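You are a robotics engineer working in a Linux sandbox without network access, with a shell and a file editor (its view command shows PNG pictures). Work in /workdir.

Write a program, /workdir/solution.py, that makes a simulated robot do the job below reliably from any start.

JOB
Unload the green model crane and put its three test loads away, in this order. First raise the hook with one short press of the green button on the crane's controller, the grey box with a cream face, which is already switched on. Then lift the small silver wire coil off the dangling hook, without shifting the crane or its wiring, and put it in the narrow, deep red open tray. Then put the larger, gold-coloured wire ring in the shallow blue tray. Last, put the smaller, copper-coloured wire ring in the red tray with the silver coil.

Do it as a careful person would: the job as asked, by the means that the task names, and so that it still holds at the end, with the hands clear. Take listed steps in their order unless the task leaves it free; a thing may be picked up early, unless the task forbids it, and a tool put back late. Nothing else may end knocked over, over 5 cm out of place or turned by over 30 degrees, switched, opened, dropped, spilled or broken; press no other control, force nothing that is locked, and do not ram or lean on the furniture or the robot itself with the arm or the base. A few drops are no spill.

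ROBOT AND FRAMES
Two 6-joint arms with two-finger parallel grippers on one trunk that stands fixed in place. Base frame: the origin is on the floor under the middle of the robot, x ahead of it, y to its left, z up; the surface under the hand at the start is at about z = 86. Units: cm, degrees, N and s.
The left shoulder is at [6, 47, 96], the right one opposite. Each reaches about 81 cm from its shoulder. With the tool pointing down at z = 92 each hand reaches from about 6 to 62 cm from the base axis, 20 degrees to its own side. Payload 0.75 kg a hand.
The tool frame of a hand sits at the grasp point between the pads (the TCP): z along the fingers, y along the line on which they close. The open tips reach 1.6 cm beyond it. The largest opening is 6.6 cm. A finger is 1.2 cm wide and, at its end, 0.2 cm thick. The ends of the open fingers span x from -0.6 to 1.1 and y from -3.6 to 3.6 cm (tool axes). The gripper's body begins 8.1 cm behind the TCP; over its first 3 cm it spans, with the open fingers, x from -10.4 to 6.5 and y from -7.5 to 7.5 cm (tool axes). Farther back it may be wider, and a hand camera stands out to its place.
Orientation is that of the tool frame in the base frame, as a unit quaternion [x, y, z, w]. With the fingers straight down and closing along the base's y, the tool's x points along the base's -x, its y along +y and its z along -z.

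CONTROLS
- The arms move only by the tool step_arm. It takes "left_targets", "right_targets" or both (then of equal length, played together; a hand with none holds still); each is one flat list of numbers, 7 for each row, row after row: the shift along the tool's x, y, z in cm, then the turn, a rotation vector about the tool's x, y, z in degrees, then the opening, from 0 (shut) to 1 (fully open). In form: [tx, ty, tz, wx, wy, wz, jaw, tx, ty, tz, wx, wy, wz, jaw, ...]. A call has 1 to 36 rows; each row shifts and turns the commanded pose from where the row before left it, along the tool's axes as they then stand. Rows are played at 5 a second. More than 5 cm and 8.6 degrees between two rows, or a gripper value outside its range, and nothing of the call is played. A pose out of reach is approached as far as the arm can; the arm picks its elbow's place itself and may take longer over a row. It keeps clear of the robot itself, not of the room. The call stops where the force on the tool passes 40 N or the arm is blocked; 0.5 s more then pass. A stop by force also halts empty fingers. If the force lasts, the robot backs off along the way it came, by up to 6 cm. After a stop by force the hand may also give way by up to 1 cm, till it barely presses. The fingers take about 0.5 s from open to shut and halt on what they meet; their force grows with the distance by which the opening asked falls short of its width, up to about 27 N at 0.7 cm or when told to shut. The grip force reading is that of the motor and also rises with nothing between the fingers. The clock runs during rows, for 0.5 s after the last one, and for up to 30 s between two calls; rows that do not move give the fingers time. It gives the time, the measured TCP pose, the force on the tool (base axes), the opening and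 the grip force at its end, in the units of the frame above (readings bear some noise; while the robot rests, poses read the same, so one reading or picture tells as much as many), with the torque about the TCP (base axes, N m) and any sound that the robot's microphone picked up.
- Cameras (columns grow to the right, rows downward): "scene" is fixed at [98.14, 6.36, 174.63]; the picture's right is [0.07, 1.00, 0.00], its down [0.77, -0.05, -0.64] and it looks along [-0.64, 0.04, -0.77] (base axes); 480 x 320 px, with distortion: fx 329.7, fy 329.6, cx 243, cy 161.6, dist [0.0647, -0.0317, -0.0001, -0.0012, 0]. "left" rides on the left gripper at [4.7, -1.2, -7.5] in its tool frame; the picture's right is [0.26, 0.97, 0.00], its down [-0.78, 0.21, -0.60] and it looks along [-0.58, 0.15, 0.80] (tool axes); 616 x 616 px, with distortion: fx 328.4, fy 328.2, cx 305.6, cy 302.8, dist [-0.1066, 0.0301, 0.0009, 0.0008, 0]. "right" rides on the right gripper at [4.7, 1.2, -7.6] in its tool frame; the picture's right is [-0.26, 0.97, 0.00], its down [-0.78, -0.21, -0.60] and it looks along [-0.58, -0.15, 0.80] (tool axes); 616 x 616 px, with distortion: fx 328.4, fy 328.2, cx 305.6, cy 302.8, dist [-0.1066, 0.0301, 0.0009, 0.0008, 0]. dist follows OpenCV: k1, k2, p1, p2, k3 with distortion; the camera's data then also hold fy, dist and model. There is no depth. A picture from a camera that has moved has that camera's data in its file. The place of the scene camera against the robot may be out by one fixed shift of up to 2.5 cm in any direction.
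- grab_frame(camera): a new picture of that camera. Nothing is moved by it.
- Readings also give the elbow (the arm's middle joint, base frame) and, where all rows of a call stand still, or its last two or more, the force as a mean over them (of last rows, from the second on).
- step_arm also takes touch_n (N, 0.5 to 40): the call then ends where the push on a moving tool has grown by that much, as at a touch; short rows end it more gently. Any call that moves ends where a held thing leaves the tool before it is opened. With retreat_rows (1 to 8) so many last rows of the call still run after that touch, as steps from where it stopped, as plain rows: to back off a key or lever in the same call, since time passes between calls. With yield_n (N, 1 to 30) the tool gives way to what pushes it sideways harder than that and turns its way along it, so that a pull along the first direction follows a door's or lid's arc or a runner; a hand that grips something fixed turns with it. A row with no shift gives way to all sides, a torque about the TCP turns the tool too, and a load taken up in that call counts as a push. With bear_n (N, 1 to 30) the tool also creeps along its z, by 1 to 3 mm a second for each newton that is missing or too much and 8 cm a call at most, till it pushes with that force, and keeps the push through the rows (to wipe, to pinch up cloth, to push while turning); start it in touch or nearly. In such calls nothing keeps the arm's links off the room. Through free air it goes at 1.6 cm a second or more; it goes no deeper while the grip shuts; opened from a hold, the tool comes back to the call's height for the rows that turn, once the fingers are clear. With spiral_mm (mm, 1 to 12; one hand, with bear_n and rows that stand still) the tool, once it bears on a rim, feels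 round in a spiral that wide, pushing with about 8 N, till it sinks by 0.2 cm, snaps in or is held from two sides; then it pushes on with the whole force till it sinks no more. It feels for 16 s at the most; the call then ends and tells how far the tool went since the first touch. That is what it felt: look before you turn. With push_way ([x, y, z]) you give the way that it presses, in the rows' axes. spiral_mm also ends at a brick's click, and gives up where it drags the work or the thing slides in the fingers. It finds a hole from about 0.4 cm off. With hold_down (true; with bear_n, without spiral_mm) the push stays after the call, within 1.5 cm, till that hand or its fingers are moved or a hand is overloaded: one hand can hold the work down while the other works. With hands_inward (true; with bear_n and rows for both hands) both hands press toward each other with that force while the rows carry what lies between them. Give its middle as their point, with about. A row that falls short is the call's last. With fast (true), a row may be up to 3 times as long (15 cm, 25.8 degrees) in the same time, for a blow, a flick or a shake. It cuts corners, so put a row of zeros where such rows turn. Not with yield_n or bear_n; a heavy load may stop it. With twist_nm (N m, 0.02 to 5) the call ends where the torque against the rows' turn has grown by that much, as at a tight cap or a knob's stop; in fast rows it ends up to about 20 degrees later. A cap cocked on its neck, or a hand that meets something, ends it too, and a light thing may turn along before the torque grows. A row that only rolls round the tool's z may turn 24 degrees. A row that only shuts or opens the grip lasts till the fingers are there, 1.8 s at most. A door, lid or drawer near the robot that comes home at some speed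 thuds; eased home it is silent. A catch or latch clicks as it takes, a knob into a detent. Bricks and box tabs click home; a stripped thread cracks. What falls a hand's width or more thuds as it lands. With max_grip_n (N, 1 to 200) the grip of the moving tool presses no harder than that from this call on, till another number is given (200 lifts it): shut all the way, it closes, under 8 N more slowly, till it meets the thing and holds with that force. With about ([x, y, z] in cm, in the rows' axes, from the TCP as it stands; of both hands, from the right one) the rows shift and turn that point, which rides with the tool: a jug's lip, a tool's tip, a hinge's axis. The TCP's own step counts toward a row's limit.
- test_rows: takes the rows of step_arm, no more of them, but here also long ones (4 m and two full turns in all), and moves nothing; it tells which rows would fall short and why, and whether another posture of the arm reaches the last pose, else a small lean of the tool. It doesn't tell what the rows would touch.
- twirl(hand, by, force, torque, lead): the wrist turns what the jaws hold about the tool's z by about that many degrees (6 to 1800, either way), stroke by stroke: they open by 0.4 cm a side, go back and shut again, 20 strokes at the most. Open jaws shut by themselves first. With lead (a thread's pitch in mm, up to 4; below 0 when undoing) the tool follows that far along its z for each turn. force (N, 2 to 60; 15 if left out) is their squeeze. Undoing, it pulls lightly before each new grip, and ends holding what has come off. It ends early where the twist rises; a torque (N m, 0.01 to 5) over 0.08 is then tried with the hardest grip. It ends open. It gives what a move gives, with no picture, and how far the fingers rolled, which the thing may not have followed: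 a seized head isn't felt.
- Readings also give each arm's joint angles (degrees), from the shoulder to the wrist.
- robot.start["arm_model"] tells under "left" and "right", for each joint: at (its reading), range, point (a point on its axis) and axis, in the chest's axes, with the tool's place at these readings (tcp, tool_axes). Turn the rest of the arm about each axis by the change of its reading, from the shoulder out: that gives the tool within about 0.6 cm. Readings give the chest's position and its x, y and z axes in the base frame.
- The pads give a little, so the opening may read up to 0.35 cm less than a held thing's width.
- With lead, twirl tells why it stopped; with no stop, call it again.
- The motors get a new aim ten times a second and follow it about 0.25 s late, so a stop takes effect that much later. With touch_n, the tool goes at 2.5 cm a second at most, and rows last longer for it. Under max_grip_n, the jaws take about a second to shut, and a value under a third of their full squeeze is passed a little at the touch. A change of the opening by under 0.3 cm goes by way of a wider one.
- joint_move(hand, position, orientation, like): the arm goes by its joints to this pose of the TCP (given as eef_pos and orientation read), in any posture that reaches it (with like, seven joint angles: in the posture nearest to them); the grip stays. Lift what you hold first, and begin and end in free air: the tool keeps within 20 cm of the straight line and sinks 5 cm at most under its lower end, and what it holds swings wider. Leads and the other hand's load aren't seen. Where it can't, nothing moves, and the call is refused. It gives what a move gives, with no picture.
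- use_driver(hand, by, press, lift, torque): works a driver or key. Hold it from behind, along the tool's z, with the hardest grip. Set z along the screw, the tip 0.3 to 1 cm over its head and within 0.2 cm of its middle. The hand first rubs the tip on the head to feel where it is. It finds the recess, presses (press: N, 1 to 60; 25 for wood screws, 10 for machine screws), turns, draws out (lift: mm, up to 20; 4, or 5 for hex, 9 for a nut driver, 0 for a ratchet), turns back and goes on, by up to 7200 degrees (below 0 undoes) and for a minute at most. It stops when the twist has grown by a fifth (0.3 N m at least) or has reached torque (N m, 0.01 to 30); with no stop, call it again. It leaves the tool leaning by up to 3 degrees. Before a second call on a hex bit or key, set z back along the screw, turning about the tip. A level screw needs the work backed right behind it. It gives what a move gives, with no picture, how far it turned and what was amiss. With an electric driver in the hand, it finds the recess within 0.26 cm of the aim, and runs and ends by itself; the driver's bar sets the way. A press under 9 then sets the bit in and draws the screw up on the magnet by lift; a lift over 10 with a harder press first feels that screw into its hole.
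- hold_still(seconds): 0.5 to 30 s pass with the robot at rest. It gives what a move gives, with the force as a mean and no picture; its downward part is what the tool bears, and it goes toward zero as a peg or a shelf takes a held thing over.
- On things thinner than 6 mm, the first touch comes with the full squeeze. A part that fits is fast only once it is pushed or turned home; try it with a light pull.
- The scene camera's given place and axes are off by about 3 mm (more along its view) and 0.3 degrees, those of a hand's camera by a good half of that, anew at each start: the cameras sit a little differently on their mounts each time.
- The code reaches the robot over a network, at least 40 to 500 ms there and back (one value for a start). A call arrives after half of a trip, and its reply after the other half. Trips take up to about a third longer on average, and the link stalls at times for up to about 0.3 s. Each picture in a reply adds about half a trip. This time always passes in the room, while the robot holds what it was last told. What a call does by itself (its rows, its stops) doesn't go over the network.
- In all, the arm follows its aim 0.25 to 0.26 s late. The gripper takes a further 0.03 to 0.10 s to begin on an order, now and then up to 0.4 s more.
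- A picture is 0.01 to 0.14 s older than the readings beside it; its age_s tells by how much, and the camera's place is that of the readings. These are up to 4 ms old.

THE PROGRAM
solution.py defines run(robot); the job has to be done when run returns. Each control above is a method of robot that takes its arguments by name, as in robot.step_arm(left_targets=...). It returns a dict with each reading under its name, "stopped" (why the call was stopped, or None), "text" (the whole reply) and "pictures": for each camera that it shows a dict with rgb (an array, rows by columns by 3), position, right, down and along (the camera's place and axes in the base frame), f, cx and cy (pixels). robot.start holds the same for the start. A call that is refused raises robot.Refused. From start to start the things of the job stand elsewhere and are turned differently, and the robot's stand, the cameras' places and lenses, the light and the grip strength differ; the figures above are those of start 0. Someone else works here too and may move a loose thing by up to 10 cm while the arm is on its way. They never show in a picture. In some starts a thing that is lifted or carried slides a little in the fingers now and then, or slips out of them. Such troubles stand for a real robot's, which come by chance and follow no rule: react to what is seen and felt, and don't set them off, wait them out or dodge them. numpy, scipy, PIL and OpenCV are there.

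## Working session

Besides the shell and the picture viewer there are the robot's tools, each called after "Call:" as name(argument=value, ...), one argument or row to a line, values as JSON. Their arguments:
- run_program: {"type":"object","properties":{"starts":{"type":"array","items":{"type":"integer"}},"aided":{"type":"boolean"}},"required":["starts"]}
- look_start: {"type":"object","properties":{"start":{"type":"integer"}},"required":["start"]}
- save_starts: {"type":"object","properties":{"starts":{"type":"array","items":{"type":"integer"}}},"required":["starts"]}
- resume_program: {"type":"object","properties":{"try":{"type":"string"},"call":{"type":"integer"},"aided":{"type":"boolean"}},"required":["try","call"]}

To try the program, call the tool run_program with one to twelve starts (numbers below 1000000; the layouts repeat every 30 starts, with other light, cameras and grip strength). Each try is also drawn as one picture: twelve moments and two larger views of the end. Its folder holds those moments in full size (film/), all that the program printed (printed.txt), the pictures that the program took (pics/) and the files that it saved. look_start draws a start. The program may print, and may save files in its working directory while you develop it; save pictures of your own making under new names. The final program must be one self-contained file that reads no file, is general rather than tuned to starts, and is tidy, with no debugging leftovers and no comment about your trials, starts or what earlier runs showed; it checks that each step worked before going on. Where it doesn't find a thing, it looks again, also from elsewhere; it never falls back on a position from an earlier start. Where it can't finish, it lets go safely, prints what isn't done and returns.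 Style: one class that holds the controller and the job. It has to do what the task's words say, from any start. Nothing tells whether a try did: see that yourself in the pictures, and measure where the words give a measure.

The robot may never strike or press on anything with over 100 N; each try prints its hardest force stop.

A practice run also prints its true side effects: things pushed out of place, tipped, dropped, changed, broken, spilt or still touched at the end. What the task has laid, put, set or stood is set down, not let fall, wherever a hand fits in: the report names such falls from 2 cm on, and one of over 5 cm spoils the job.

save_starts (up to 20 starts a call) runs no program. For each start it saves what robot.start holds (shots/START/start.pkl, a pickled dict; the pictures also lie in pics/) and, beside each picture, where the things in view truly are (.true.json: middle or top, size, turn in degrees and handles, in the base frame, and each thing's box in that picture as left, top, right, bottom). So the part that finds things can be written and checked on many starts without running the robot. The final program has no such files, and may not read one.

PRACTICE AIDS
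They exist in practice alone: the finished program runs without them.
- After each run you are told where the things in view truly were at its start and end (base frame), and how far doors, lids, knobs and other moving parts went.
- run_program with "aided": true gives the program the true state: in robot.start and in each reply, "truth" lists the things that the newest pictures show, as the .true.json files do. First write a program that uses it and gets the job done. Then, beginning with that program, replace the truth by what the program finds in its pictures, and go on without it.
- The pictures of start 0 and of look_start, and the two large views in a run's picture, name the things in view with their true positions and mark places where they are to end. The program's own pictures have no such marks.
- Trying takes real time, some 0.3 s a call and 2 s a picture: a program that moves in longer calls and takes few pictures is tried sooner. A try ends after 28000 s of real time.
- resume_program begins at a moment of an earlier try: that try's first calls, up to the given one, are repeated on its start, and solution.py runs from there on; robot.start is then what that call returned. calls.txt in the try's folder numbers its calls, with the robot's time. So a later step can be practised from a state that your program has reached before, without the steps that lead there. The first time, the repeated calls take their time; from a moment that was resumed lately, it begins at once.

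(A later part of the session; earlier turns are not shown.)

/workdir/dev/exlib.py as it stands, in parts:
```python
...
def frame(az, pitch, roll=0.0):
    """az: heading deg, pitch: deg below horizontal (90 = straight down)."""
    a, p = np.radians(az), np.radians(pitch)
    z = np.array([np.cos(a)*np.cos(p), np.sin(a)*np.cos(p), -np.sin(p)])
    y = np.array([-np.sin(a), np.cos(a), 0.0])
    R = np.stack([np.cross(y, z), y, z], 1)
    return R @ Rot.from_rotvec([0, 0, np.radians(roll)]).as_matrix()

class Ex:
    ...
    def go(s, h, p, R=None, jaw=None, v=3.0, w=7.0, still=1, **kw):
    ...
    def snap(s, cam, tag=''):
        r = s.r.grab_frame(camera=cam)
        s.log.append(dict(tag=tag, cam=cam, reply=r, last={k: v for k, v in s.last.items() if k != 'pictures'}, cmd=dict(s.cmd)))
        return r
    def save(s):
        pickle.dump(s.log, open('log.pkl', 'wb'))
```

View /workdir/runs/004_start1/film.png

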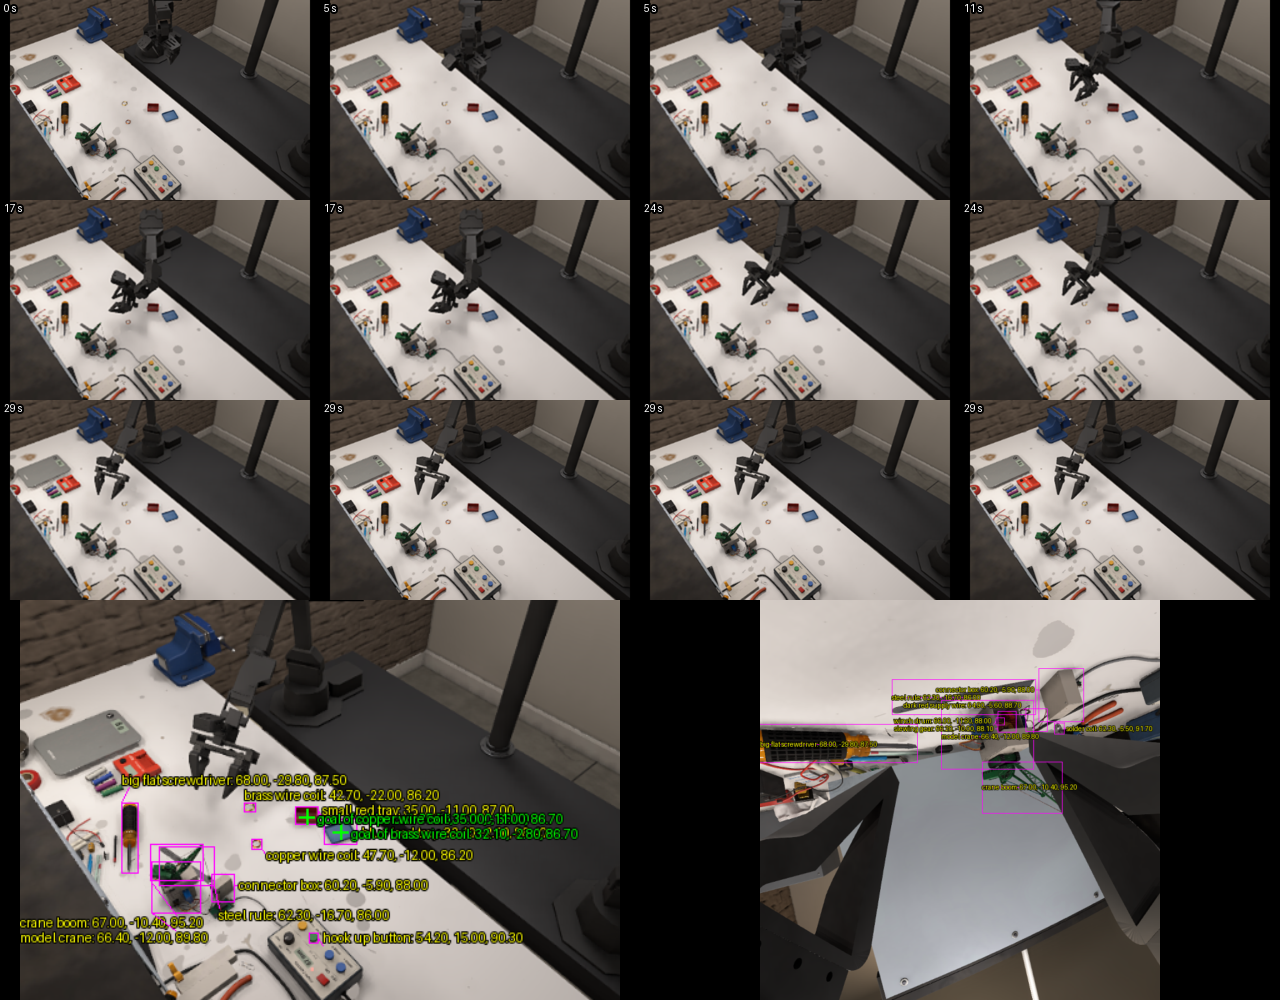

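```bash
cd /workdir; cat > dev/kin.py <<'E'
import numpy as np
from scipy.spatial.transform import Rotation as Rot
IDX = [0, 1, 3, 4, 5, 6]
class Kin:
    def __init__(s, start, h):
        m = start['arm_model'][h]
        s.at = np.array(m['at'])[IDX]; s.rng = np.array(m['range'])[IDX]
        s.C = np.array(start['chest position'], float)
        s.pt = np.array(m['point'])[IDX] + s.C; s.ax = np.array(m['axis'])[IDX]
        s.ax /= np.linalg.norm(s.ax, axis=1)[:, None]
        s.tcp = np.array(m['tcp']) + s.C
        s.R = Rot.from_matrix(np.array(m['tool_axes']).T).as_matrix()
    def fk(s, q, jac=False):
        R = np.eye(3); t = np.zeros(3); A = []; P = []
        Rs = Rot.from_rotvec(s.ax*np.radians(q-s.at)[:, None]).as_matrix()
        for i in range(6):
            A.append(R @ s.ax[i]); P.append(R @ s.pt[i] + t)
            t = t + R @ (s.pt[i] - Rs[i] @ s.pt[i]); R = R @ Rs[i]
        p = R @ s.tcp + t; R = R @ s.R
        if not jac: return p, R
        A = np.array(A); P = np.array(P)
        return p, R, np.vstack([np.cross(A, p-P).T*np.pi/180, A.T])
    def ik(s, p, R, q0):
        q = np.array(q0, float)
        for it in range(60):
            p1, R1, J = s.fk(q, True)
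            e = np.r_[p-p1, np.degrees(Rot.from_matrix(R @ R1.T).as_rotvec())]
            if np.abs(e).max() < 1e-4: return q
            d = np.linalg.solve(J.T @ J + 1e-5*np.eye(6), J.T @ e)
            q = np.clip(q + d*min(1, 15/np.abs(d).max()), s.rng[:, 0], s.rng[:, 1])
        return None
E
cat > tmp/d.py <<'E'
import sys; sys.path.insert(0,'dev')
from kin import *
import pickle
s=pickle.load(open('shots/1/start.pkl','rb'))
K=Kin(s,'right')
L=pickle.load(open('runs/004_start1/log.pkl','rb'))
print(L[0]['last'].keys())
for l in L:
    r=l['last']; q=np.array(r['right_joint angles'])[IDX]
    p,R=K.fk(q)
    Rm=Rot.from_quat(r['right_orientation']).as_matrix()
    pic=l['reply']['pictures'][l['cam']]
    Rc=np.stack([pic['right'],pic['down'],pic['along']],1)
    print(q,(p-r['right_eef_pos']).round(2),np.degrees(Rot.from_matrix(R@Rm.T).as_rotvec()).round(2), (Rm.T@(pic['position']-r['right_eef_pos'])).round(2), np.degrees(Rot.from_matrix(Rm.T@Rc).as_rotvec()).round(2))
print([t['name'] for t in L[3]['reply']['truth']][:50] if isinstance(L[3]['reply']['truth'],list) else L[3]['reply']['truth'])
print(L[3]['reply']['truth'][:3])
for i in range(0,30,3):
    s=pickle.load(open(f'shots/{i}/start.pkl','rb'))
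    for h in ('right','left'):
        pic=s['pictures'][h]; Rm=Rot.from_quat(s[h+'_orientation']).as_matrix()
        Rc=np.stack([pic['right'],pic['down'],pic['along']],1)
        print(i,h,(Rm.T@(pic['position']-s[h+'_eef_pos'])).round(2), np.degrees(Rot.from_matrix(Rm.T@Rc).as_rotvec()).round(2),pic['f'],pic['cx'],pic['cy'],pic['dist'])
E
python3 tmp/d.py
```

```text
dict_keys(['stopped', 'text', 'time_s', 'left_eef_pos', 'left_orientation', 'left_force', 'left_mean force', 'left_wrist_torque', 'left_gripper_width', 'left_grip_force', 'left_joint angles', 'left_elbow', 'right_eef_pos', 'right_orientation', 'right_force', 'right_mean force', 'right_wrist_torque', 'right_gripper_width', 'right_grip_force', 'right_joint angles', 'right_elbow', "right joints allow a turn about the tool's z of", 'chest position', 'chest axes', 'truth'])
[59.7  8.2 74.2 -0.2 98.2 59.6] [-0.    0.01 -0.02] [-0.04 -0.03 -0.09] [ 4.74  1.26 -7.5 ] [-25.77 -33.4  100.77]
[51.9 23.  57.6  0.1 98.9 51.8] [0.02 0.01 0.06] [-0.   -0.05 -0.05] [ 4.75  1.29 -7.52] [-25.72 -33.39 100.74]
[5.300e+01 4.740e+01 1.610e+01 1.000e-01 1.166e+02 4.600e+01] [-0.07  0.04  0.03] [-0.01 -0.03 -0.  ] [ 4.76  1.26 -7.51] [-25.76 -33.39 100.73]
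[ 48.8  17.9  89.  -45.7  58.8  80.6] [-0.02  0.    0.03] [ 0.06 -0.03 -0.06] [ 4.8   1.24 -7.55] [-25.79 -33.4  100.78]
[ 50.8  38.1  60.7 -49.5  85.3  97.6] [-0.   -0.02  0.01] [ 0.    0.05 -0.07] [ 4.79  1.23 -7.56] [-25.79 -33.3  100.78]
[ 49.2  40.3  64.3 -55.4  81.1 102.3] [-0.02  0.01 -0.02] [-0.05  0.06 -0.02] [ 4.78  1.24 -7.56] [-25.77 -33.28 100.8 ]
[ 52.5  40.3  62.6 -54.8  85.4 101.6] [-0.02  0.04  0.05] [0.06 0.07 0.07] [ 4.75  1.22 -7.58] [-25.75 -33.25 100.77]
[ 45.   13.1 107.8 -69.5  36.1  93.8] [ 0.02 -0.01  0.08] [-0.01 -0.01 -0.13] [ 4.76  1.27 -7.56] [-25.73 -33.39 100.77]
[ 41.8  17.4 104.3 -72.5  32.8  95.3] [-0.02  0.02 -0.03] [ 0.08  0.1  -0.04] [ 4.77  1.27 -7.56] [-25.77 -33.32 100.87]
[ 44.7  13.6 107.6 -69.9  35.6  94. ] [-0.03 -0.03 -0.03] [-0.06  0.01 -0.09] [ 4.78  1.25 -7.57] [-25.82 -33.41 100.76]
[ 31.    7.8 115.7 -49.3   4.   51.2] [-0.    0.01  0.02] [ 0.02 -0.06  0.05] [ 4.74  1.28 -7.55] [-25.86 -33.38 100.81]
[ 30.4  13.5 110.3 -50.3   2.3  52. ] [-0.    0.    0.02] [ 0.04  0.03 -0.02] [ 4.76  1.29 -7.54] [-25.79 -33.32 100.76]
[ 30.7   5.8 116.8 -33.3   3.9  35.2] [0.   0.04 0.  ] [ 0.03 -0.09  0.05] [ 4.78  1.27 -7.53] [-25.89 -33.36 100.69]
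[ 30.7   5.8 116.8 -33.3   3.9  35.2] [0.   0.04 0.  ] [ 0.03 -0.09  0.05] [-101.81   49.9     8.01] [68.54 71.16 42.75]
['hook up button', 'solder coil', 'small red tray', 'brass wire coil', 'blue load tray', 'copper wire coil', 'steel rule', 'hoist line', 'hoist line knot', 'crane hook', 'blue shop towel', 'connector box', 'crane boom', 'model crane', 'winch drum', 'slewing gear']
[{'name': 'hook up button', 'centre': [54.2, 15.0, 90.3], 'handles': [[54.2, 15.0, 90.6]], 'moves': 'slides', 'axis': [0.0, 0.0, -1.0], 'now': -0.0, 'shut_open': [0.0, 0.3]}, {'name': 'solder coil', 'centre': [62.3, -5.5, 91.7], 'size': [2.0, 0.3, 2.5], 'yaw': -118.0, 'tilt': 0, 'foot_top_z': [90.4, 93.0]}, {'name': 'small red tray', 'centre': [35.0, -11.0, 87.0], 'size': [3.4, 5.0, 2.0], 'yaw': -133.0, 'tilt': 0, 'foot_top_z': [86.0, 88.0]}]
0 right [ 4.68  1.25 -7.53] [-25.67 -33.35 100.87] 328.4 305.6 302.8 [-0.1066  0.0301  0.0009  0.0008  0.    ]
0 left [ 4.71 -1.23 -7.57] [-31.09 -23.95  72.5 ] 328.4 305.6 302.8 [-0.1066  0.0301  0.0009  0.0008  0.    ]
3 right [ 4.7   1.28 -7.5 ] [-25.77 -33.24 100.85] 328.4 305.6 302.8 [-0.1066  0.0301  0.0009  0.0008  0.    ]
3 left [ 4.76 -1.23 -7.54] [-31.3  -24.01  72.5 ] 328.4 305.6 302.8 [-0.1066  0.0301  0.0009  0.0008  0.    ]
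6 right [ 4.71  1.22 -7.51] [-25.64 -33.43 100.85] 328.4 305.6 302.8 [-0.1066  0.0301  0.0009  0.0008  0.    ]
6 left [ 4.71 -1.23 -7.56] [-31.06 -23.97  72.48] 328.4 305.6 302.8 [-0.1066  0.0301  0.0009  0.0008  0.    ]
9 right [ 4.74  1.28 -7.53] [-25.72 -33.28 100.83] 328.4 305.6 302.8 [-0.1066  0.0301  0.0009  0.0008  0.    ]
9 left [ 4.76 -1.28 -7.55] [-31.32 -23.88  72.43] 328.4 305.6 302.8 [-0.1066  0.0301  0.0009  0.0008  0.    ]
12 right [ 4.67  1.27 -7.52] [-25.74 -33.39 100.76] 328.4 305.6 302.8 [-0.1066  0.0301  0.0009  0.0008  0.    ]
12 left [ 4.73 -1.24 -7.59] [-31.29 -24.03  72.43] 328.4 305.6 302.8 [-0.1066  0.0301  0.0009  0.0008  0.    ]
15 right [ 4.7   1.25 -7.49] [-25.76 -33.47 100.69] 328.4 305.6 302.8 [-0.1066  0.0301  0.0009  0.0008  0.    ]
15 left [ 4.71 -1.24 -7.58] [-31.18 -24.07  72.28] 328.4 305.6 302.8 [-0.1066  0.0301  0.0009  0.0008  0.    ]
18 right [ 4.69  1.27 -7.48] [-25.7  -33.25 100.8 ] 328.4 305.6 302.8 [-0.1066  0.0301  0.0009  0.0008  0.    ]
18 left [ 4.74 -1.25 -7.59] [-31.22 -23.98  72.37] 328.4 305.6 302.8 [-0.1066  0.0301  0.0009  0.0008  0.    ]
21 right [ 4.72  1.24 -7.48] [-25.66 -33.19 100.81] 328.4 305.6 302.8 [-0.1066  0.0301  0.0009  0.0008  0.    ]
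21 left [ 4.72 -1.25 -7.58] [-31.14 -23.93  72.38] 328.4 305.6 302.8 [-0.1066  0.0301  0.0009  0.0008  0.    ]
24 right [ 4.73  1.22 -7.49] [-25.6  -33.53 100.77] 328.4 305.6 302.8 [-0.1066  0.0301  0.0009  0.0008  0.    ]
24 left [ 4.7  -1.26 -7.54] [-31.07 -24.03  72.32] 328.4 305.6 302.8 [-0.1066  0.0301  0.0009  0.0008  0.    ]
27 right [ 4.7   1.2  -7.53] [-25.71 -33.33 100.85] 328.4 305.6 302.8 [-0.1066  0.0301  0.0009  0.0008  0.    ]
27 left [ 4.69 -1.25 -7.59] [-31.2  -23.87  72.46] 328.4 305.6 302.8 [-0.1066  0.0301  0.0009  0.0008  0.    ]
```

```bash
cd /workdir; cat >> dev/exlib.py <<'E'
    def reach(s, h, p, R):
        K = Kin(s.r.start, h)
        q = K.ik(np.array(p, float), R, np.array(s.last[h+'_joint angles'])[IDX])
        return q
    def sgo(s, h, p, R=None, **kw):
        R = s.cmd[h][1] if R is None else R
        q = s.reach(h, p, R)
        if q is None or q[2] < 14:
            print('unreachable', p, q); return False
        s.go(h, p, R, **kw)
        print('     qerr', (np.array(s.last[h+'_joint angles'])[IDX]-q).round(2), 'q', q.round(1))
        return True
E
cat > dev/ex2.py <<'E'
def run(robot):
    e = Ex(robot)
    h = 'right'
    e.snap('right', 'start')
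    for p, az, pit in [([35, -15, 104], 0, 90), ([38, -14, 98], 45, 90), ([42, -12, 100], 45, 70), ([44, -18, 96], 30, 80), ([44, -18, 96], -30, 90), ([44, -18, 96], 100, 90), ([48, -14, 100], 40, 55)]:
        if e.sgo(h, p, frame(az, pit), still=3): e.snap(h, f'{p} {az} {pit}')
    C = np.array([62.3, -5.5, 92.5])
    for az, pit, d in [(35, 40, 9), (35, 35, 5), (35,35,8), (5, 35, 8), (5, 35, 4), (5,35,8),(35,40,9),(62, 40, 8), (62, 40, 4), (62,40,2.5),(62,45,8)]:
        R = frame(az, pit)
        if e.sgo(h, C - d*R[:, 2], R, still=3): e.snap(h, f'{az} {pit} {d}')
    e.snap('scene')
    h = 'left'
    for p, az, pit in [([38, 35, 106], -20, 80), ([45, 25, 104], -33, 65), ([50, 18, 98], -33, 65), ([52.5, 16, 94], -33, 65)]:
        if e.sgo(h, p, frame(az, pit), still=3, jaw=0): e.snap(h, f'{p} {az} {pit}')
    e.snap('scene')
    e.save()
E
cat dev/kin.py dev/exlib.py dev/ex2.py > solution.py
```

```text
(no output)
```

Call:
run_program(
  starts=[1],
  aided=true,
)

```text
start 1: the program ran to its end; ended at 54 s after 47 calls; force stops 0; side effects: none; picture: runs/005_start1/film.png
truly, at the start (base frame, cm): hook up button middle [54.2, 15.0, 90.3], slid to -0.0 (shut 0.0, open 0.3); solder coil middle [62.3, -5.5, 91.7], turned -118.0 degrees; small red tray middle [35.0, -11.0, 87.0], turned -133.0 degrees; brass wire coil middle [42.7, -22.0, 86.2], turned -90.0 degrees; blue load tray middle [32.1, -2.8, 86.4], turned 163.0 degrees; copper wire coil middle [47.7, -12.0, 86.2], turned -90.0 degrees; blue shop towel middle [37.3, 61.3, 86.1]; crane controller plug middle [55.3, 69.0, 90.3], turned -90.0 degrees; crane controller cord middle [51.7, 50.1, 87.0]; hoist line middle [62.3, -5.5, 96.3], slid to 0.0 (shut -4.4, open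 6.9); soldering iron rest middle [67.1, 54.0, 88.3], turned -90.0 degrees; crane hook middle [62.3, -5.5, 93.7], turned to -0.0 degrees (shut -100.0, open 100.0); connector box middle [60.2, -5.9, 88.0], turned -85.0 degrees; soldering iron middle [67.6, 54.0, 89.7], turned 180.0 degrees; control cable middle [56.7, 2.3, 86.3]; solder reel middle [73.0, 66.0, 87.4], turned -90.0 degrees
truly, at the end (base frame, cm): hook up button middle [54.2, 15.0, 90.3], slid to -0.0 (shut 0.0, open 0.3); solder coil middle [62.7, -4.9, 91.7], turned -122.0 degrees; small red tray middle [35.0, -11.0, 87.0], turned -133.0 degrees; brass wire coil middle [42.7, -22.0, 86.2], turned -90.0 degrees; blue load tray middle [32.1, -2.8, 86.4], turned 163.0 degrees; copper wire coil middle [47.7, -12.0, 86.2], turned -90.0 degrees; swing right button middle [54.2, 19.4, 90.3], slid to -0.0 (shut 0.0, open 0.3); hook down button middle [54.2, 12.0, 90.3], slid to -0.0 (shut 0.0, open 0.3); hoist line middle [62.7, -4.9, 96.3], slid to 0.0 (shut -4.4, open 6.9); crane controller middle [55.8, 17.2, 88.0], turned -90.0 degrees; hoist line middle [62.7, -4.9, 97.7], slid to 0.0 (shut -3.0, open 4.6); crane hook middle [62.7, -4.9, 93.7], turned to 0.1 degrees (shut -100.0, open 100.0); crane boom middle [66.9, -10.2, 95.2], turned to -0.3 degrees (shut 0.0, open 360.0); hoist line middle [62.7, -4.9, 99.1], slid to 0.0 (shut -1.5, open 2.4); speed dial middle [57.7, 12.5, 90.7], turned to -0.0 degrees (shut -60.0, open 60.0); swing left button middle [54.2, 22.4, 90.3], slid to -0.0 (shut 0.0, open 0.3)
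truly, parts that move: hook up button slides from 0 (shut) to 3 (open) mm: -0 at the start, -0 to -0 on the way, -0 at the end; hoist line slides from -44 (shut) to 69 (open) mm: 0 at the start, 0 to 0 on the way, 0 at the end; crane hook turns from -100 (shut) to 100 (open) degrees: -0 at the start, -0 to 0.4 on the way, 0.1 at the end; crane boom turns from 0 (shut) to 360 (open) degrees: -0 at the start, -0.3 to -0 on the way, -0.3 at the end; hoist line turns from -80 (shut) to 80 (open) degrees: -0 at the start, -0 to -0 on the way, -0 at the end; hoist line slides from -15 (shut) to 24 (open) mm: 0 at the start, 0 to 0 on the way, 0 at the end; hoist line slides from -30 (shut) to 46 (open) mm: 0 at the start, 0 to 0 on the way, 0 at the end; winch drum turns from -587 (shut) to 928 (open) degrees: 0 at the start, 0 to 0 on the way, 0 at the end
 -0.07  2.06  0.03 -1.8 ] q [37.  27.7 84.3 -7.4 13.2  8.3]
go right [55.77 -6.07 97.09] err [-0.12 -0.29  0.13] [ 0.38  0.19 -0.28] F [-13.1, -17.7, 0.2] w 6.61 t 29.7 None []
     qerr [-0.11 -0.72  0.9   0.14 -0.24  0.43] q [ 49.7  37.   68.1 -55.   44.6  75.1]
go right [59.04 -5.79 94.79] err [-0.28 -0.21  0.05] [ 0.17  0.18 -0.38] F [-15.6, -15.8, 1.2] w 6.61 t 31.5 None []
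     qerr [ 0.13 -0.68  1.02 -0.06  0.15  0.75] q [ 47.3  43.8  60.3 -53.3  43.3  71.9]
go right [55.77 -6.07 97.09] err [ 0.16  0.03 -2.37] [-0.91  1.42 -0.14] F [16.6, 18.1, -3.3] w 6.61 t 33.4 None []
     qerr [-0.21  2.28 -0.2   0.14 -0.34  0.43] q [ 49.7  37.   68.1 -55.   44.6  75.1]
go right [56.65 -9.45 98.29] err [-0.08  0.13 -2.1 ] [-0.99  1.82 -0.25] F [16.0, 14.6, -2.4] w 6.61 t 35.9 None []
     qerr [ 0.19  1.93 -0.15 -0.47  0.31  0.94] q [37.  27.4 79.7 -3.9 23.1  4.9]
go right [ 59.42 -10.91  97.64] err [-0.32 -0.03  0.07] [ 0.25  0.12 -0.27] F [-19.4, -7.1, -1.4] w 6.61 t 38.1 None []
     qerr [ 0.1  -0.82  1.28  0.47 -0.64 -0.15] q [ 26.   35.3  67.3  42.4  41.8 -59.4]
go right [60.86 -8.21 95.07] err [-0.24 -0.2   0.12] [ 0.23  0.35 -0.18] F [-18.8, -11.5, 0.1] w 6.61 t 39.9 None []
     qerr [-0.11 -0.83  1.36  0.55 -0.2  -0.22] q [ 27.9  42.4  59.5  40.8  41.1 -56.6]
go right [61.4  -7.19 94.11] err [-0.1  -0.15  0.12] [ 0.38  0.2  -0.32] F [-22.1, -11.5, 0.0] w 6.61 t 41.6 None []
     qerr [-0.09 -0.65  0.99  0.54 -0.34 -0.19] q [ 28.6  45.4  56.   39.9  41.1 -55.2]
go right [ 59.64 -10.49  98.16] err [-0.    0.22 -2.18] [-0.35  1.95  0.06] F [23.1, 12.9, -2.1] w 6.61 t 43.5 None []
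     qerr [ 0.05  2.08  0.01  0.71 -0.07 -0.17] q [ 27.1  37.7  59.6  32.8  48.4 -49.5]
go left [ 38.  35. 106.] err [-0.39  0.3  -0.19] [ 1.2   0.   -0.13] F [-8.1, 3.2, -2.7] w 0.0 t 47.3 None []
     qerr [ 0.37 -0.68  1.03 -1.09  0.1   0.41] q [ 2.060e+01 -9.800e+00  1.016e+02 -1.000e-01  7.830e+01  6.000e-01]
go left [ 45.  25. 104.] err [-0.3   0.35 -0.47] [ 1.4  -0.07  0.48] F [-11.3, 7.1, -2.8] w 0.0 t 49.8 None []
     qerr [ 0.39 -0.37  1.17 -1.79 -0.22  1.2 ] q [28.6  1.3 95.9  2.2 57.9 -5.2]
go left [50. 18. 98.] err [-0.27  0.42 -0.49] [ 1.37  0.26 -0.05] F [-12.5, 9.7, -0.7] w 0.0 t 52.0 None []
     qerr [ 0.13 -0.16  0.84 -1.25  0.37  0.38] q [33.5 18.2 84.5 -0.2 52.4  0.5]
go left [52.5 16.  94. ] err [-0.26  0.47 -0.27] [ 1.45  0.12 -0.02] F [-11.1, 8.6, 1.0] w 0.0 t 53.9 None []
     qerr [ 0.08 -0.34  0.72 -1.35  0.47  0.51] q [33.8 26.2 79.6 -0.5 49.2  1. ]
```

```bash
cd /workdir; cat runs/005_start1/printed.txt | head -34; cat > tmp/sheet.py <<'E'
import sys,pickle,cv2,numpy as np
run=sys.argv[1]; idx=[int(a) for a in sys.argv[2].split(',')]; cols=int(sys.argv[3]) if len(sys.argv)>3 else 3
L=pickle.load(open(f'runs/{run}/log.pkl','rb'))
ims=[]
for i in idx:
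    l=L[i]; im=l['reply']['pictures'][l['cam']]['rgb'][:,:,::-1].copy()
    if im.shape[0]!=616: im=cv2.resize(im,(616,616))
    else: im=im[::-1,::-1].copy()
    cv2.putText(im,f"{i} {l['tag']}",(5,20),0,0.6,(0,255,255),2); ims.append(im)
while len(ims)%cols: ims.append(ims[0]*0)
cv2.imwrite('tmp/v.png',np.vstack([np.hstack(ims[r:r+cols]) for r in range(0,len(ims),cols)]))
E
python3 - <<'E'
import pickle
L=pickle.load(open('/workdir/runs/005_start1/log.pkl','rb'))
for i,l in enumerate(L):
    print(i,l['tag'],[(t['centre'],t.get('yaw')) for t in l['reply']['truth'] if t['name'] in('solder coil','model crane')])
E
python3 tmp/sheet.py 005_start1 8,9,12,15,16,17
```

```text
go right [ 35. -15. 104.] err [-0.28 -0.08  0.36] [0.23 0.   0.11] F [-7.9, -7.6, -2.1] w 6.61 t 2.4 None []
     qerr [ 0.22 -0.54  0.15  0.16  0.35  0.07] q [47.8 14.3 74.9  0.  90.7 47.7]
go right [ 38. -14.  98.] err [-0.03  0.03  0.35] [ 0.26 -0.02  0.03] F [-5.4, -4.2, 2.5] w 6.61 t 5.2 None []
     qerr [ 0.05 -0.26 -0.31  0.2   0.31 -0.1 ] q [45.8 20.9 76.7  0.  82.5  0.8]
go right [ 42. -12. 100.] err [ 0.19  0.17 -1.38] [-1.17  1.2  -0.08] F [14.8, 15.2, 1.8] w 6.61 t 7.3 None []
     qerr [ 0.07  2.03 -0.67 -0.08  0.49  0.14] q [44.  15.5 83.3  0.4 61.3 -1.1]
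go right [ 44. -18.  96.] err [0.04 0.31 0.62] [ 1.02 -0.54  0.11] F [-0.1, 0.9, 3.9] w 6.61 t 9.3 None []
     qerr [ 0.11 -0.54 -0.34  0.38 -0.28 -0.  ] q [37.9 18.5 84.7 -1.5 66.9  8.3]
go right [ 44. -18.  96.] err [-0.18  0.02  0.23] [ 0.3 -0.2  0.2] F [-16.0, -11.6, -4.8] w 6.61 t 12.6 None []
     qerr [ 0.08 -0.53  0.43  0.16 -0.13 -0.16] q [37.3 25.2 73.7  0.  81.1 67.3]
go right [ 44. -18.  96.] err [-0.13 -0.01  0.23] [ 0.47  0.2  -0.02] F [-7.9, -4.6, -0.9] w 6.61 t 17.9 None []
     qerr [-0.13 -0.45  0.28  0.44  0.05 -0.19] q [ 37.3  25.3  73.6  -0.   81.2 -62.7]
go right [ 48. -14. 100.] err [ 0.17 -0.11 -1.35] [-0.67  1.9  -0.04] F [15.9, 10.6, 0.1] w 6.61 t 21.3 None []
     qerr [-0.42  1.58 -0.41  0.91  0.74 -0.62] q [37.6 13.7 90.5  2.1 40.9 -3.6]
go right [56.65 -9.45 98.29] err [-0.23 -0.32  0.08] [ 0.04  0.43 -0.12] F [-15.1, -10.4, -0.6] w 6.61 t 23.6 None []
     qerr [-0.21 -0.67  0.75  0.83  0.41 -0.66] q [37.  27.4 79.7 -3.9 23.1  4.9]
go right [58.94 -7.85 95.37] err [-0.14 -0.16  0.2 ] [0.4  0.27 0.16] F [-6.6, -5.2, 3.2] w 6.61 t 25.4 None []
     qerr [-0.14 -0.56  0.58  2.04 -0.08 -1.72] q [36.9 33.6 77.7 -6.6 13.9  7.5]
go right [56.93 -9.26 97.09] err [ 0.09 -0.07 -2.22] [-0.84  1.82  0.03] F [17.4, 13.4, -2.8] w 6.61 t 27.2 None []
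     qerr [-0.25  2.07 -0.07  2.06  0.03 -1.8 ] q [37.  27.7 84.3 -7.4 13.2  8.3]
go right [55.77 -6.07 97.09] err [-0.12 -0.29  0.13] [ 0.38  0.19 -0.28] F [-13.1, -17.7, 0.2] w 6.61 t 29.7 None []
     qerr [-0.11 -0.72  0.9   0.14 -0.24  0.43] q [ 49.7  37.   68.1 -55.   44.6  75.1]
go right [59.04 -5.79 94.79] err [-0.28 -0.21  0.05] [ 0.17  0.18 -0.38] F [-15.6, -15.8, 1.2] w 6.61 t 31.5 None []
     qerr [ 0.13 -0.68  1.02 -0.06  0.15  0.75] q [ 47.3  43.8  60.3 -53.3  43.3  71.9]
go right [55.77 -6.07 97.09] err [ 0.16  0.03 -2.37] [-0.91  1.42 -0.14] F [16.6, 18.1, -3.3] w 6.61 t 33.4 None []
     qerr [-0.21  2.28 -0.2   0.14 -0.34  0.43] q [ 49.7  37.   68.1 -55.   44.6  75.1]
go right [56.65 -9.45 98.29] err [-0.08  0.13 -2.1 ] [-0.99  1.82 -0.25] F [16.0, 14.6, -2.4] w 6.61 t 35.9 None []
     qerr [ 0.19  1.93 -0.15 -0.47  0.31  0.94] q [37.  27.4 79.7 -3.9 23.1  4.9]
go right [ 59.42 -10.91  97.64] err [-0.32 -0.03  0.07] [ 0.25  0.12 -0.27] F [-19.4, -7.1, -1.4] w 6.61 t 38.1 None []
     qerr [ 0.1  -0.82  1.28  0.47 -0.64 -0.15] q [ 26.   35.3  67.3  42.4  41.8 -59.4]
go right [60.86 -8.21 95.07] err [-0.24 -0.2   0.12] [ 0.23  0.35 -0.18] F [-18.8, -11.5, 0.1] w 6.61 t 39.9 None []
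     qerr [-0.11 -0.83  1.36  0.55 -0.2  -0.22] q [ 27.9  42.4  59.5  40.8  41.1 -56.6]
go right [61.4  -7.19 94.11] err [-0.1  -0.15  0.12] [ 0.38  0.2  -0.32] F [-22.1, -11.5, 0.0] w 6.61 t 41.6 None []
     qerr [-0.09 -0.65  0.99  0.54 -0.34 -0.19] q [ 28.6  45.4  56.   39.9  41.1 -55.2]
0 start [([62.3, -5.5, 91.7], -118.0)]
1 [35, -15, 104] 0 90 [([62.3, -5.5, 91.7], -118.0)]
2 [38, -14, 98] 45 90 [([62.3, -5.5, 91.7], -118.0)]
3 [42, -12, 100] 45 70 [([62.3, -5.5, 91.7], -118.0)]
4 [44, -18, 96] 30 80 [([62.3, -5.5, 91.7], -118.0)]
5 [44, -18, 96] -30 90 [([66.4, -12.0, 89.8], -90.0)]
6 [44, -18, 96] 100 90 [([62.3, -5.5, 91.7], -118.0), ([66.4, -12.0, 89.8], -90.0)]
7 [48, -14, 100] 40 55 [([62.3, -5.5, 91.7], -118.0), ([66.4, -12.0, 89.8], -90.0)]
8 35 40 9 [([62.3, -5.5, 91.7], -118.0), ([66.4, -12.0, 89.8], -90.0)]
9 35 35 5 [([62.3, -5.5, 91.7], -118.0), ([66.4, -12.0, 89.8], -90.0)]
10 35 35 8 [([62.3, -5.5, 91.7], -118.0), ([66.4, -12.0, 89.8], -90.0)]
11 5 35 8 [([62.3, -5.5, 91.7], -118.0), ([66.4, -12.0, 89.8], -90.0)]
12 5 35 4 [([62.3, -5.5, 91.7], -118.0)]
13 5 35 8 [([62.3, -5.5, 91.7], -118.0)]
14 35 40 9 [([62.3, -5.5, 91.7], -118.0), ([66.4, -12.0, 89.8], -90.0)]
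15 62 40 8 [([62.3, -5.5, 91.7], -118.0), ([66.4, -12.0, 89.8], -90.0)]
16 62 40 4 [([62.3, -5.5, 91.7], -118.0), ([66.4, -12.0, 89.8], -90.0)]
17 62 40 2.5 [([62.8, -4.9, 91.7], -122.0), ([66.3, -11.7, 89.8], -94.0)]
18 62 45 8 [([62.6, -5.0, 91.7], -122.0), ([66.2, -11.8, 89.8], -94.0)]
19  [([62.7, -4.9, 91.7], -122.0), ([66.2, -11.8, 89.8], -94.0)]
20 [38, 35, 106] -20 80 [([62.7, -4.9, 91.7], -122.0), ([66.2, -11.8, 89.8], -94.0)]
21 [45, 25, 104] -33 65 [([62.7, -4.9, 91.7], -122.0), ([66.2, -11.8, 89.8], -94.0)]
22 [50, 18, 98] -33 65 [([62.7, -4.9, 91.7], -122.0), ([66.2, -11.8, 89.8], -94.0)]
23 [52.5, 16, 94] -33 65 [([62.7, -4.9, 91.7], -122.0)]
24  [([62.7, -4.9, 91.7], -122.0)]
```

View /workdir/tmp/v.png

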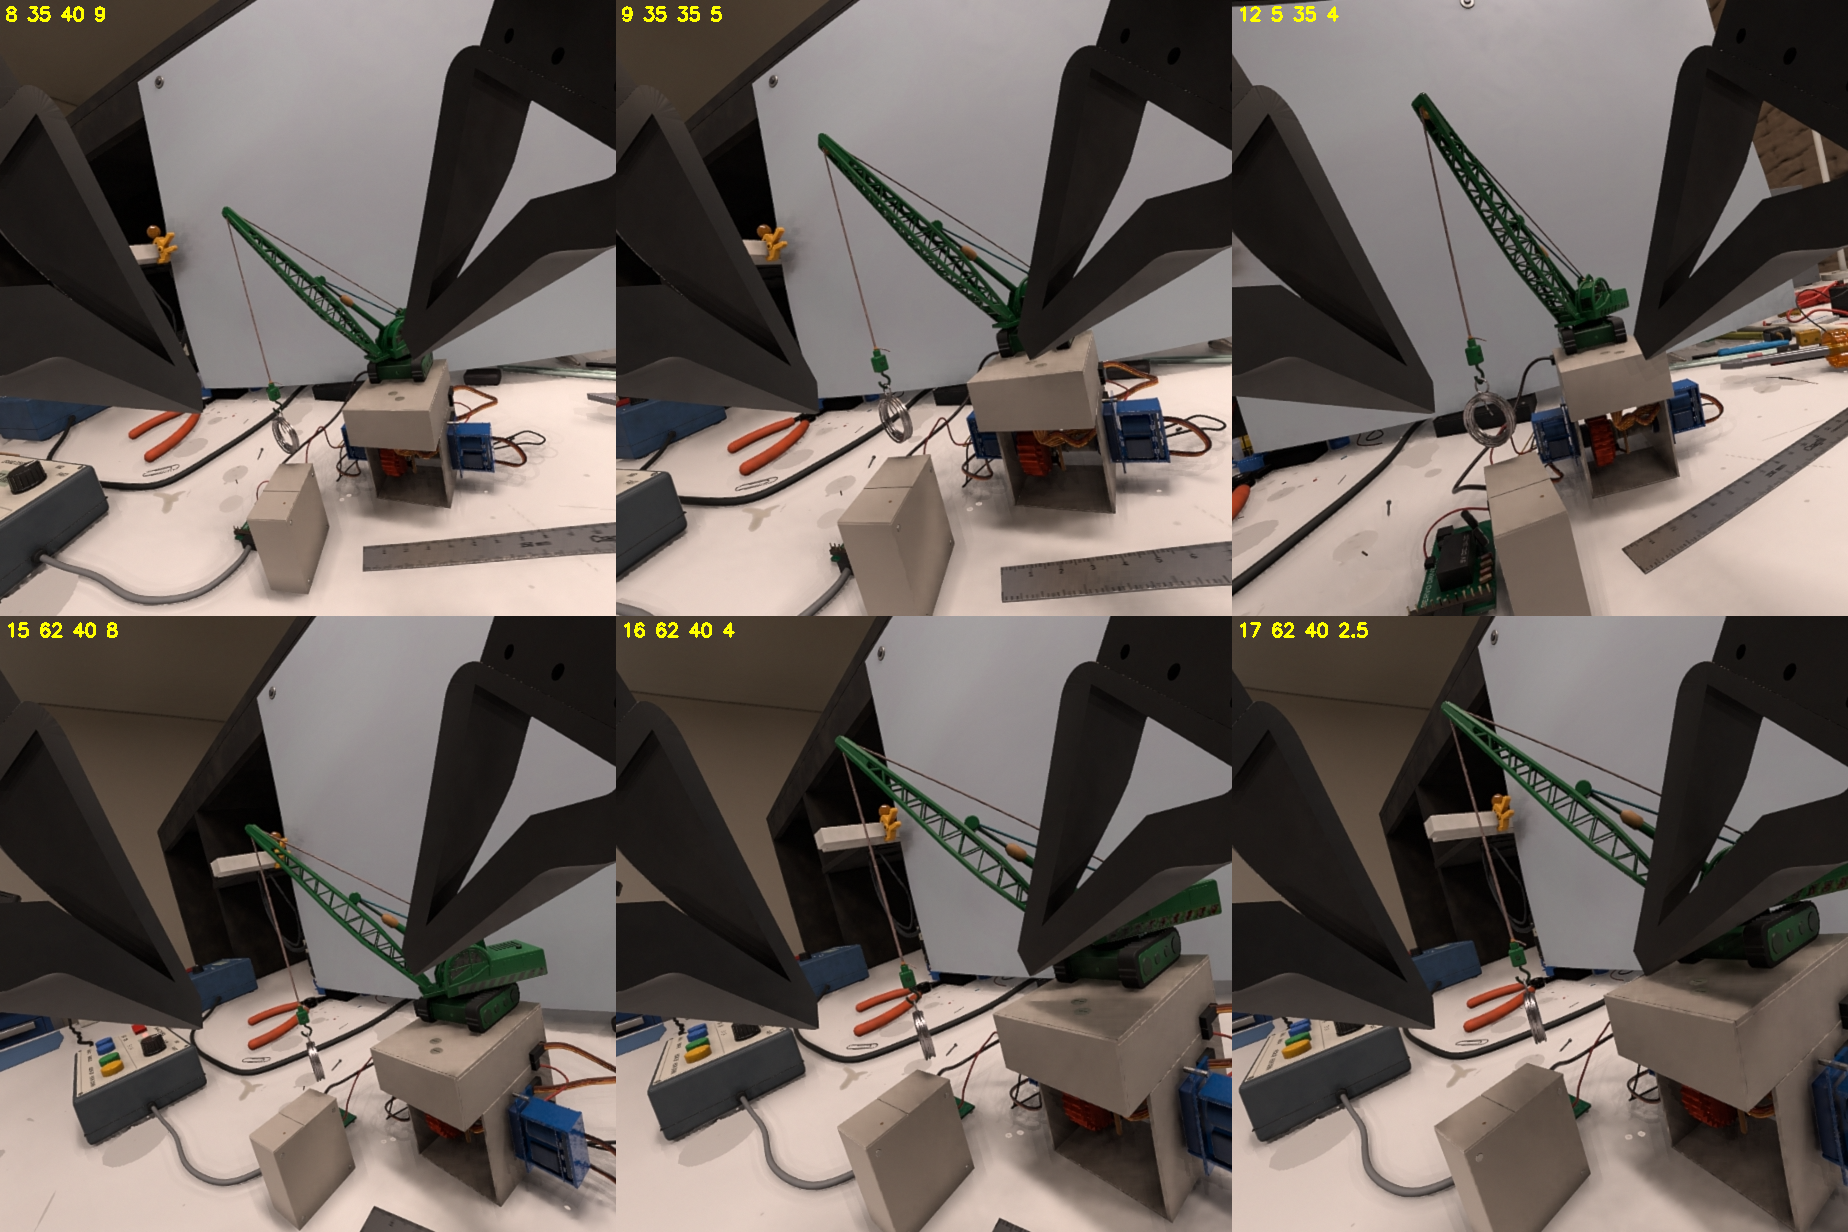

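```bash
cd /workdir; python3 - <<'E'
import pickle,cv2,numpy as np
L=pickle.load(open('/workdir/runs/005_start1/log.pkl','rb'))
ims=[]
for i,(x,y) in [(9,(275,392)),(12,(250,392)),(16,(300,395)),(17,(298,378))]:
    im=L[i]['reply']['pictures']['right']['rgb'][::-1,::-1,::-1]
    ims.append(cv2.resize(im[y-60:y+60,x-32:x+32],None,fx=7,fy=7,interpolation=cv2.INTER_CUBIC))
cv2.imwrite('tmp/v.png',np.hstack(ims))
E
```

```text
(no output)
```

View /workdir/tmp/v.png

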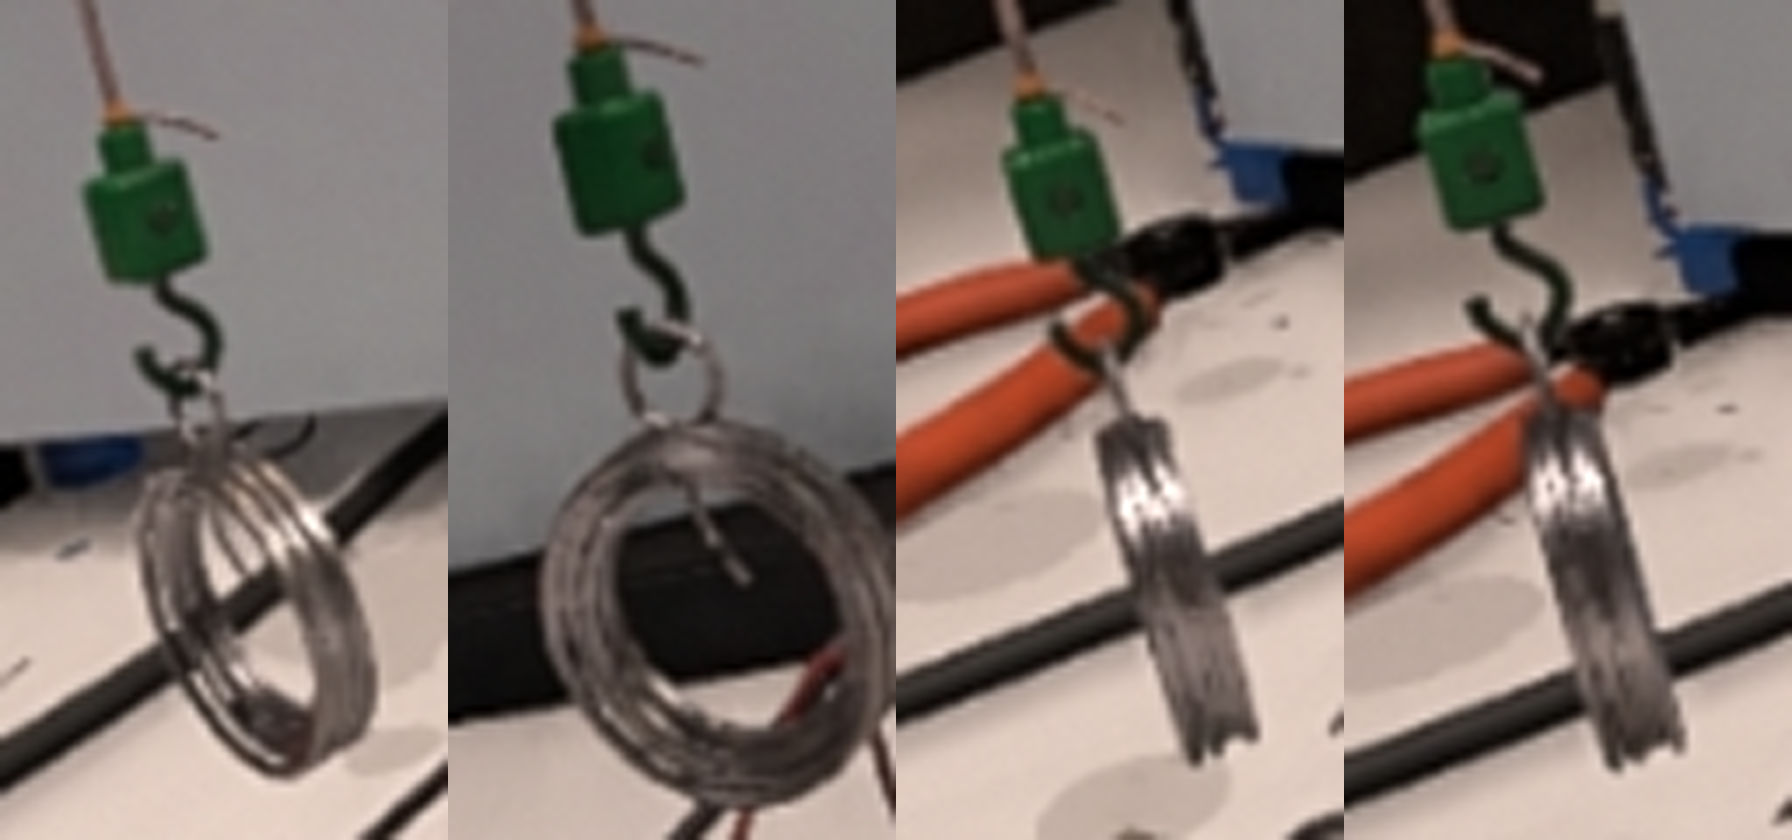

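```bash
cd /workdir; cat > dev/cam.py <<'E'
import numpy as np, cv2
def KD(pic): return np.array([[pic['f'],0,pic['cx']],[0,pic['fy'],pic['cy']],[0,0,1.]]), np.array(pic['dist'],float)
def camR(pic):
    R=np.stack([pic['right'],pic['down'],pic['along']],1); u,_,v=np.linalg.svd(R); return u@v
def proj(pic,P,R=None,c=None):
    R=camR(pic) if R is None else R; c=np.array(pic['position']) if c is None else c
    X=(np.atleast_2d(np.array(P,float))-c)@R
    K,D=KD(pic)
    uv=cv2.projectPoints(X,np.zeros(3),np.zeros(3),K,D)[0][:,0]
    uv[X[:,2]<0.5]=-999
    return uv
def rays(pic,uv):
    K,D=KD(pic)
    n=cv2.undistortPointsIter(np.array(uv,float).reshape(-1,1,2),K,D,None,None,(3,30,1e-7))[:,0]
    return np.c_[n,np.ones(len(n))]
E
cat > tmp/e.py <<'E'
import sys; sys.path.insert(0,'dev')
from cam import *
import pickle
L=pickle.load(open('runs/005_start1/log.pkl','rb'))
def rect(c,sz,yaw,z):
    a=np.radians(yaw);u=np.array([np.cos(a),np.sin(a),0]);v=np.array([-np.sin(a),np.cos(a),0])
    return [np.array([c[0],c[1],z])+i*u*sz[0]/2+j*v*sz[1]/2 for i,j in[(1,1),(1,-1),(-1,-1),(-1,1)]]
P=[[54.2,15,90.6],[54.2,12,90.6],[62.3,-5.5,91.4],[62.3,-5.5,94.3],[42.9,-22,86.2],[47.9,-12,86.2]]+rect([35,-11],[3.4,5],-133,88)+rect([32.1,-2.8],[6,5],163,86.8)+rect([62.3,-16.7],[15.8,1.3],-77,86)+rect([60.2,-5.9],[2,4],-85,90)+rect([55.8,17.2],[16.2,9.4],-90,90)
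ims=[]
for i in [0,2,4,6,9,22]:
    l=L[i];pic=l['reply']['pictures'][l['cam']];im=pic['rgb'][:,:,::-1].copy()
    for u,v in proj(pic,P):
        if 0<u<616 and 0<v<616: cv2.circle(im,(int(round(u)),int(round(v))),3,(255,0,255),-1)
    ims.append(im[::-1,::-1])
cv2.imwrite('tmp/v.png',np.vstack([np.hstack(ims[:3]),np.hstack(ims[3:])]))
E
python3 tmp/e.py
```

```text
(no output)
```

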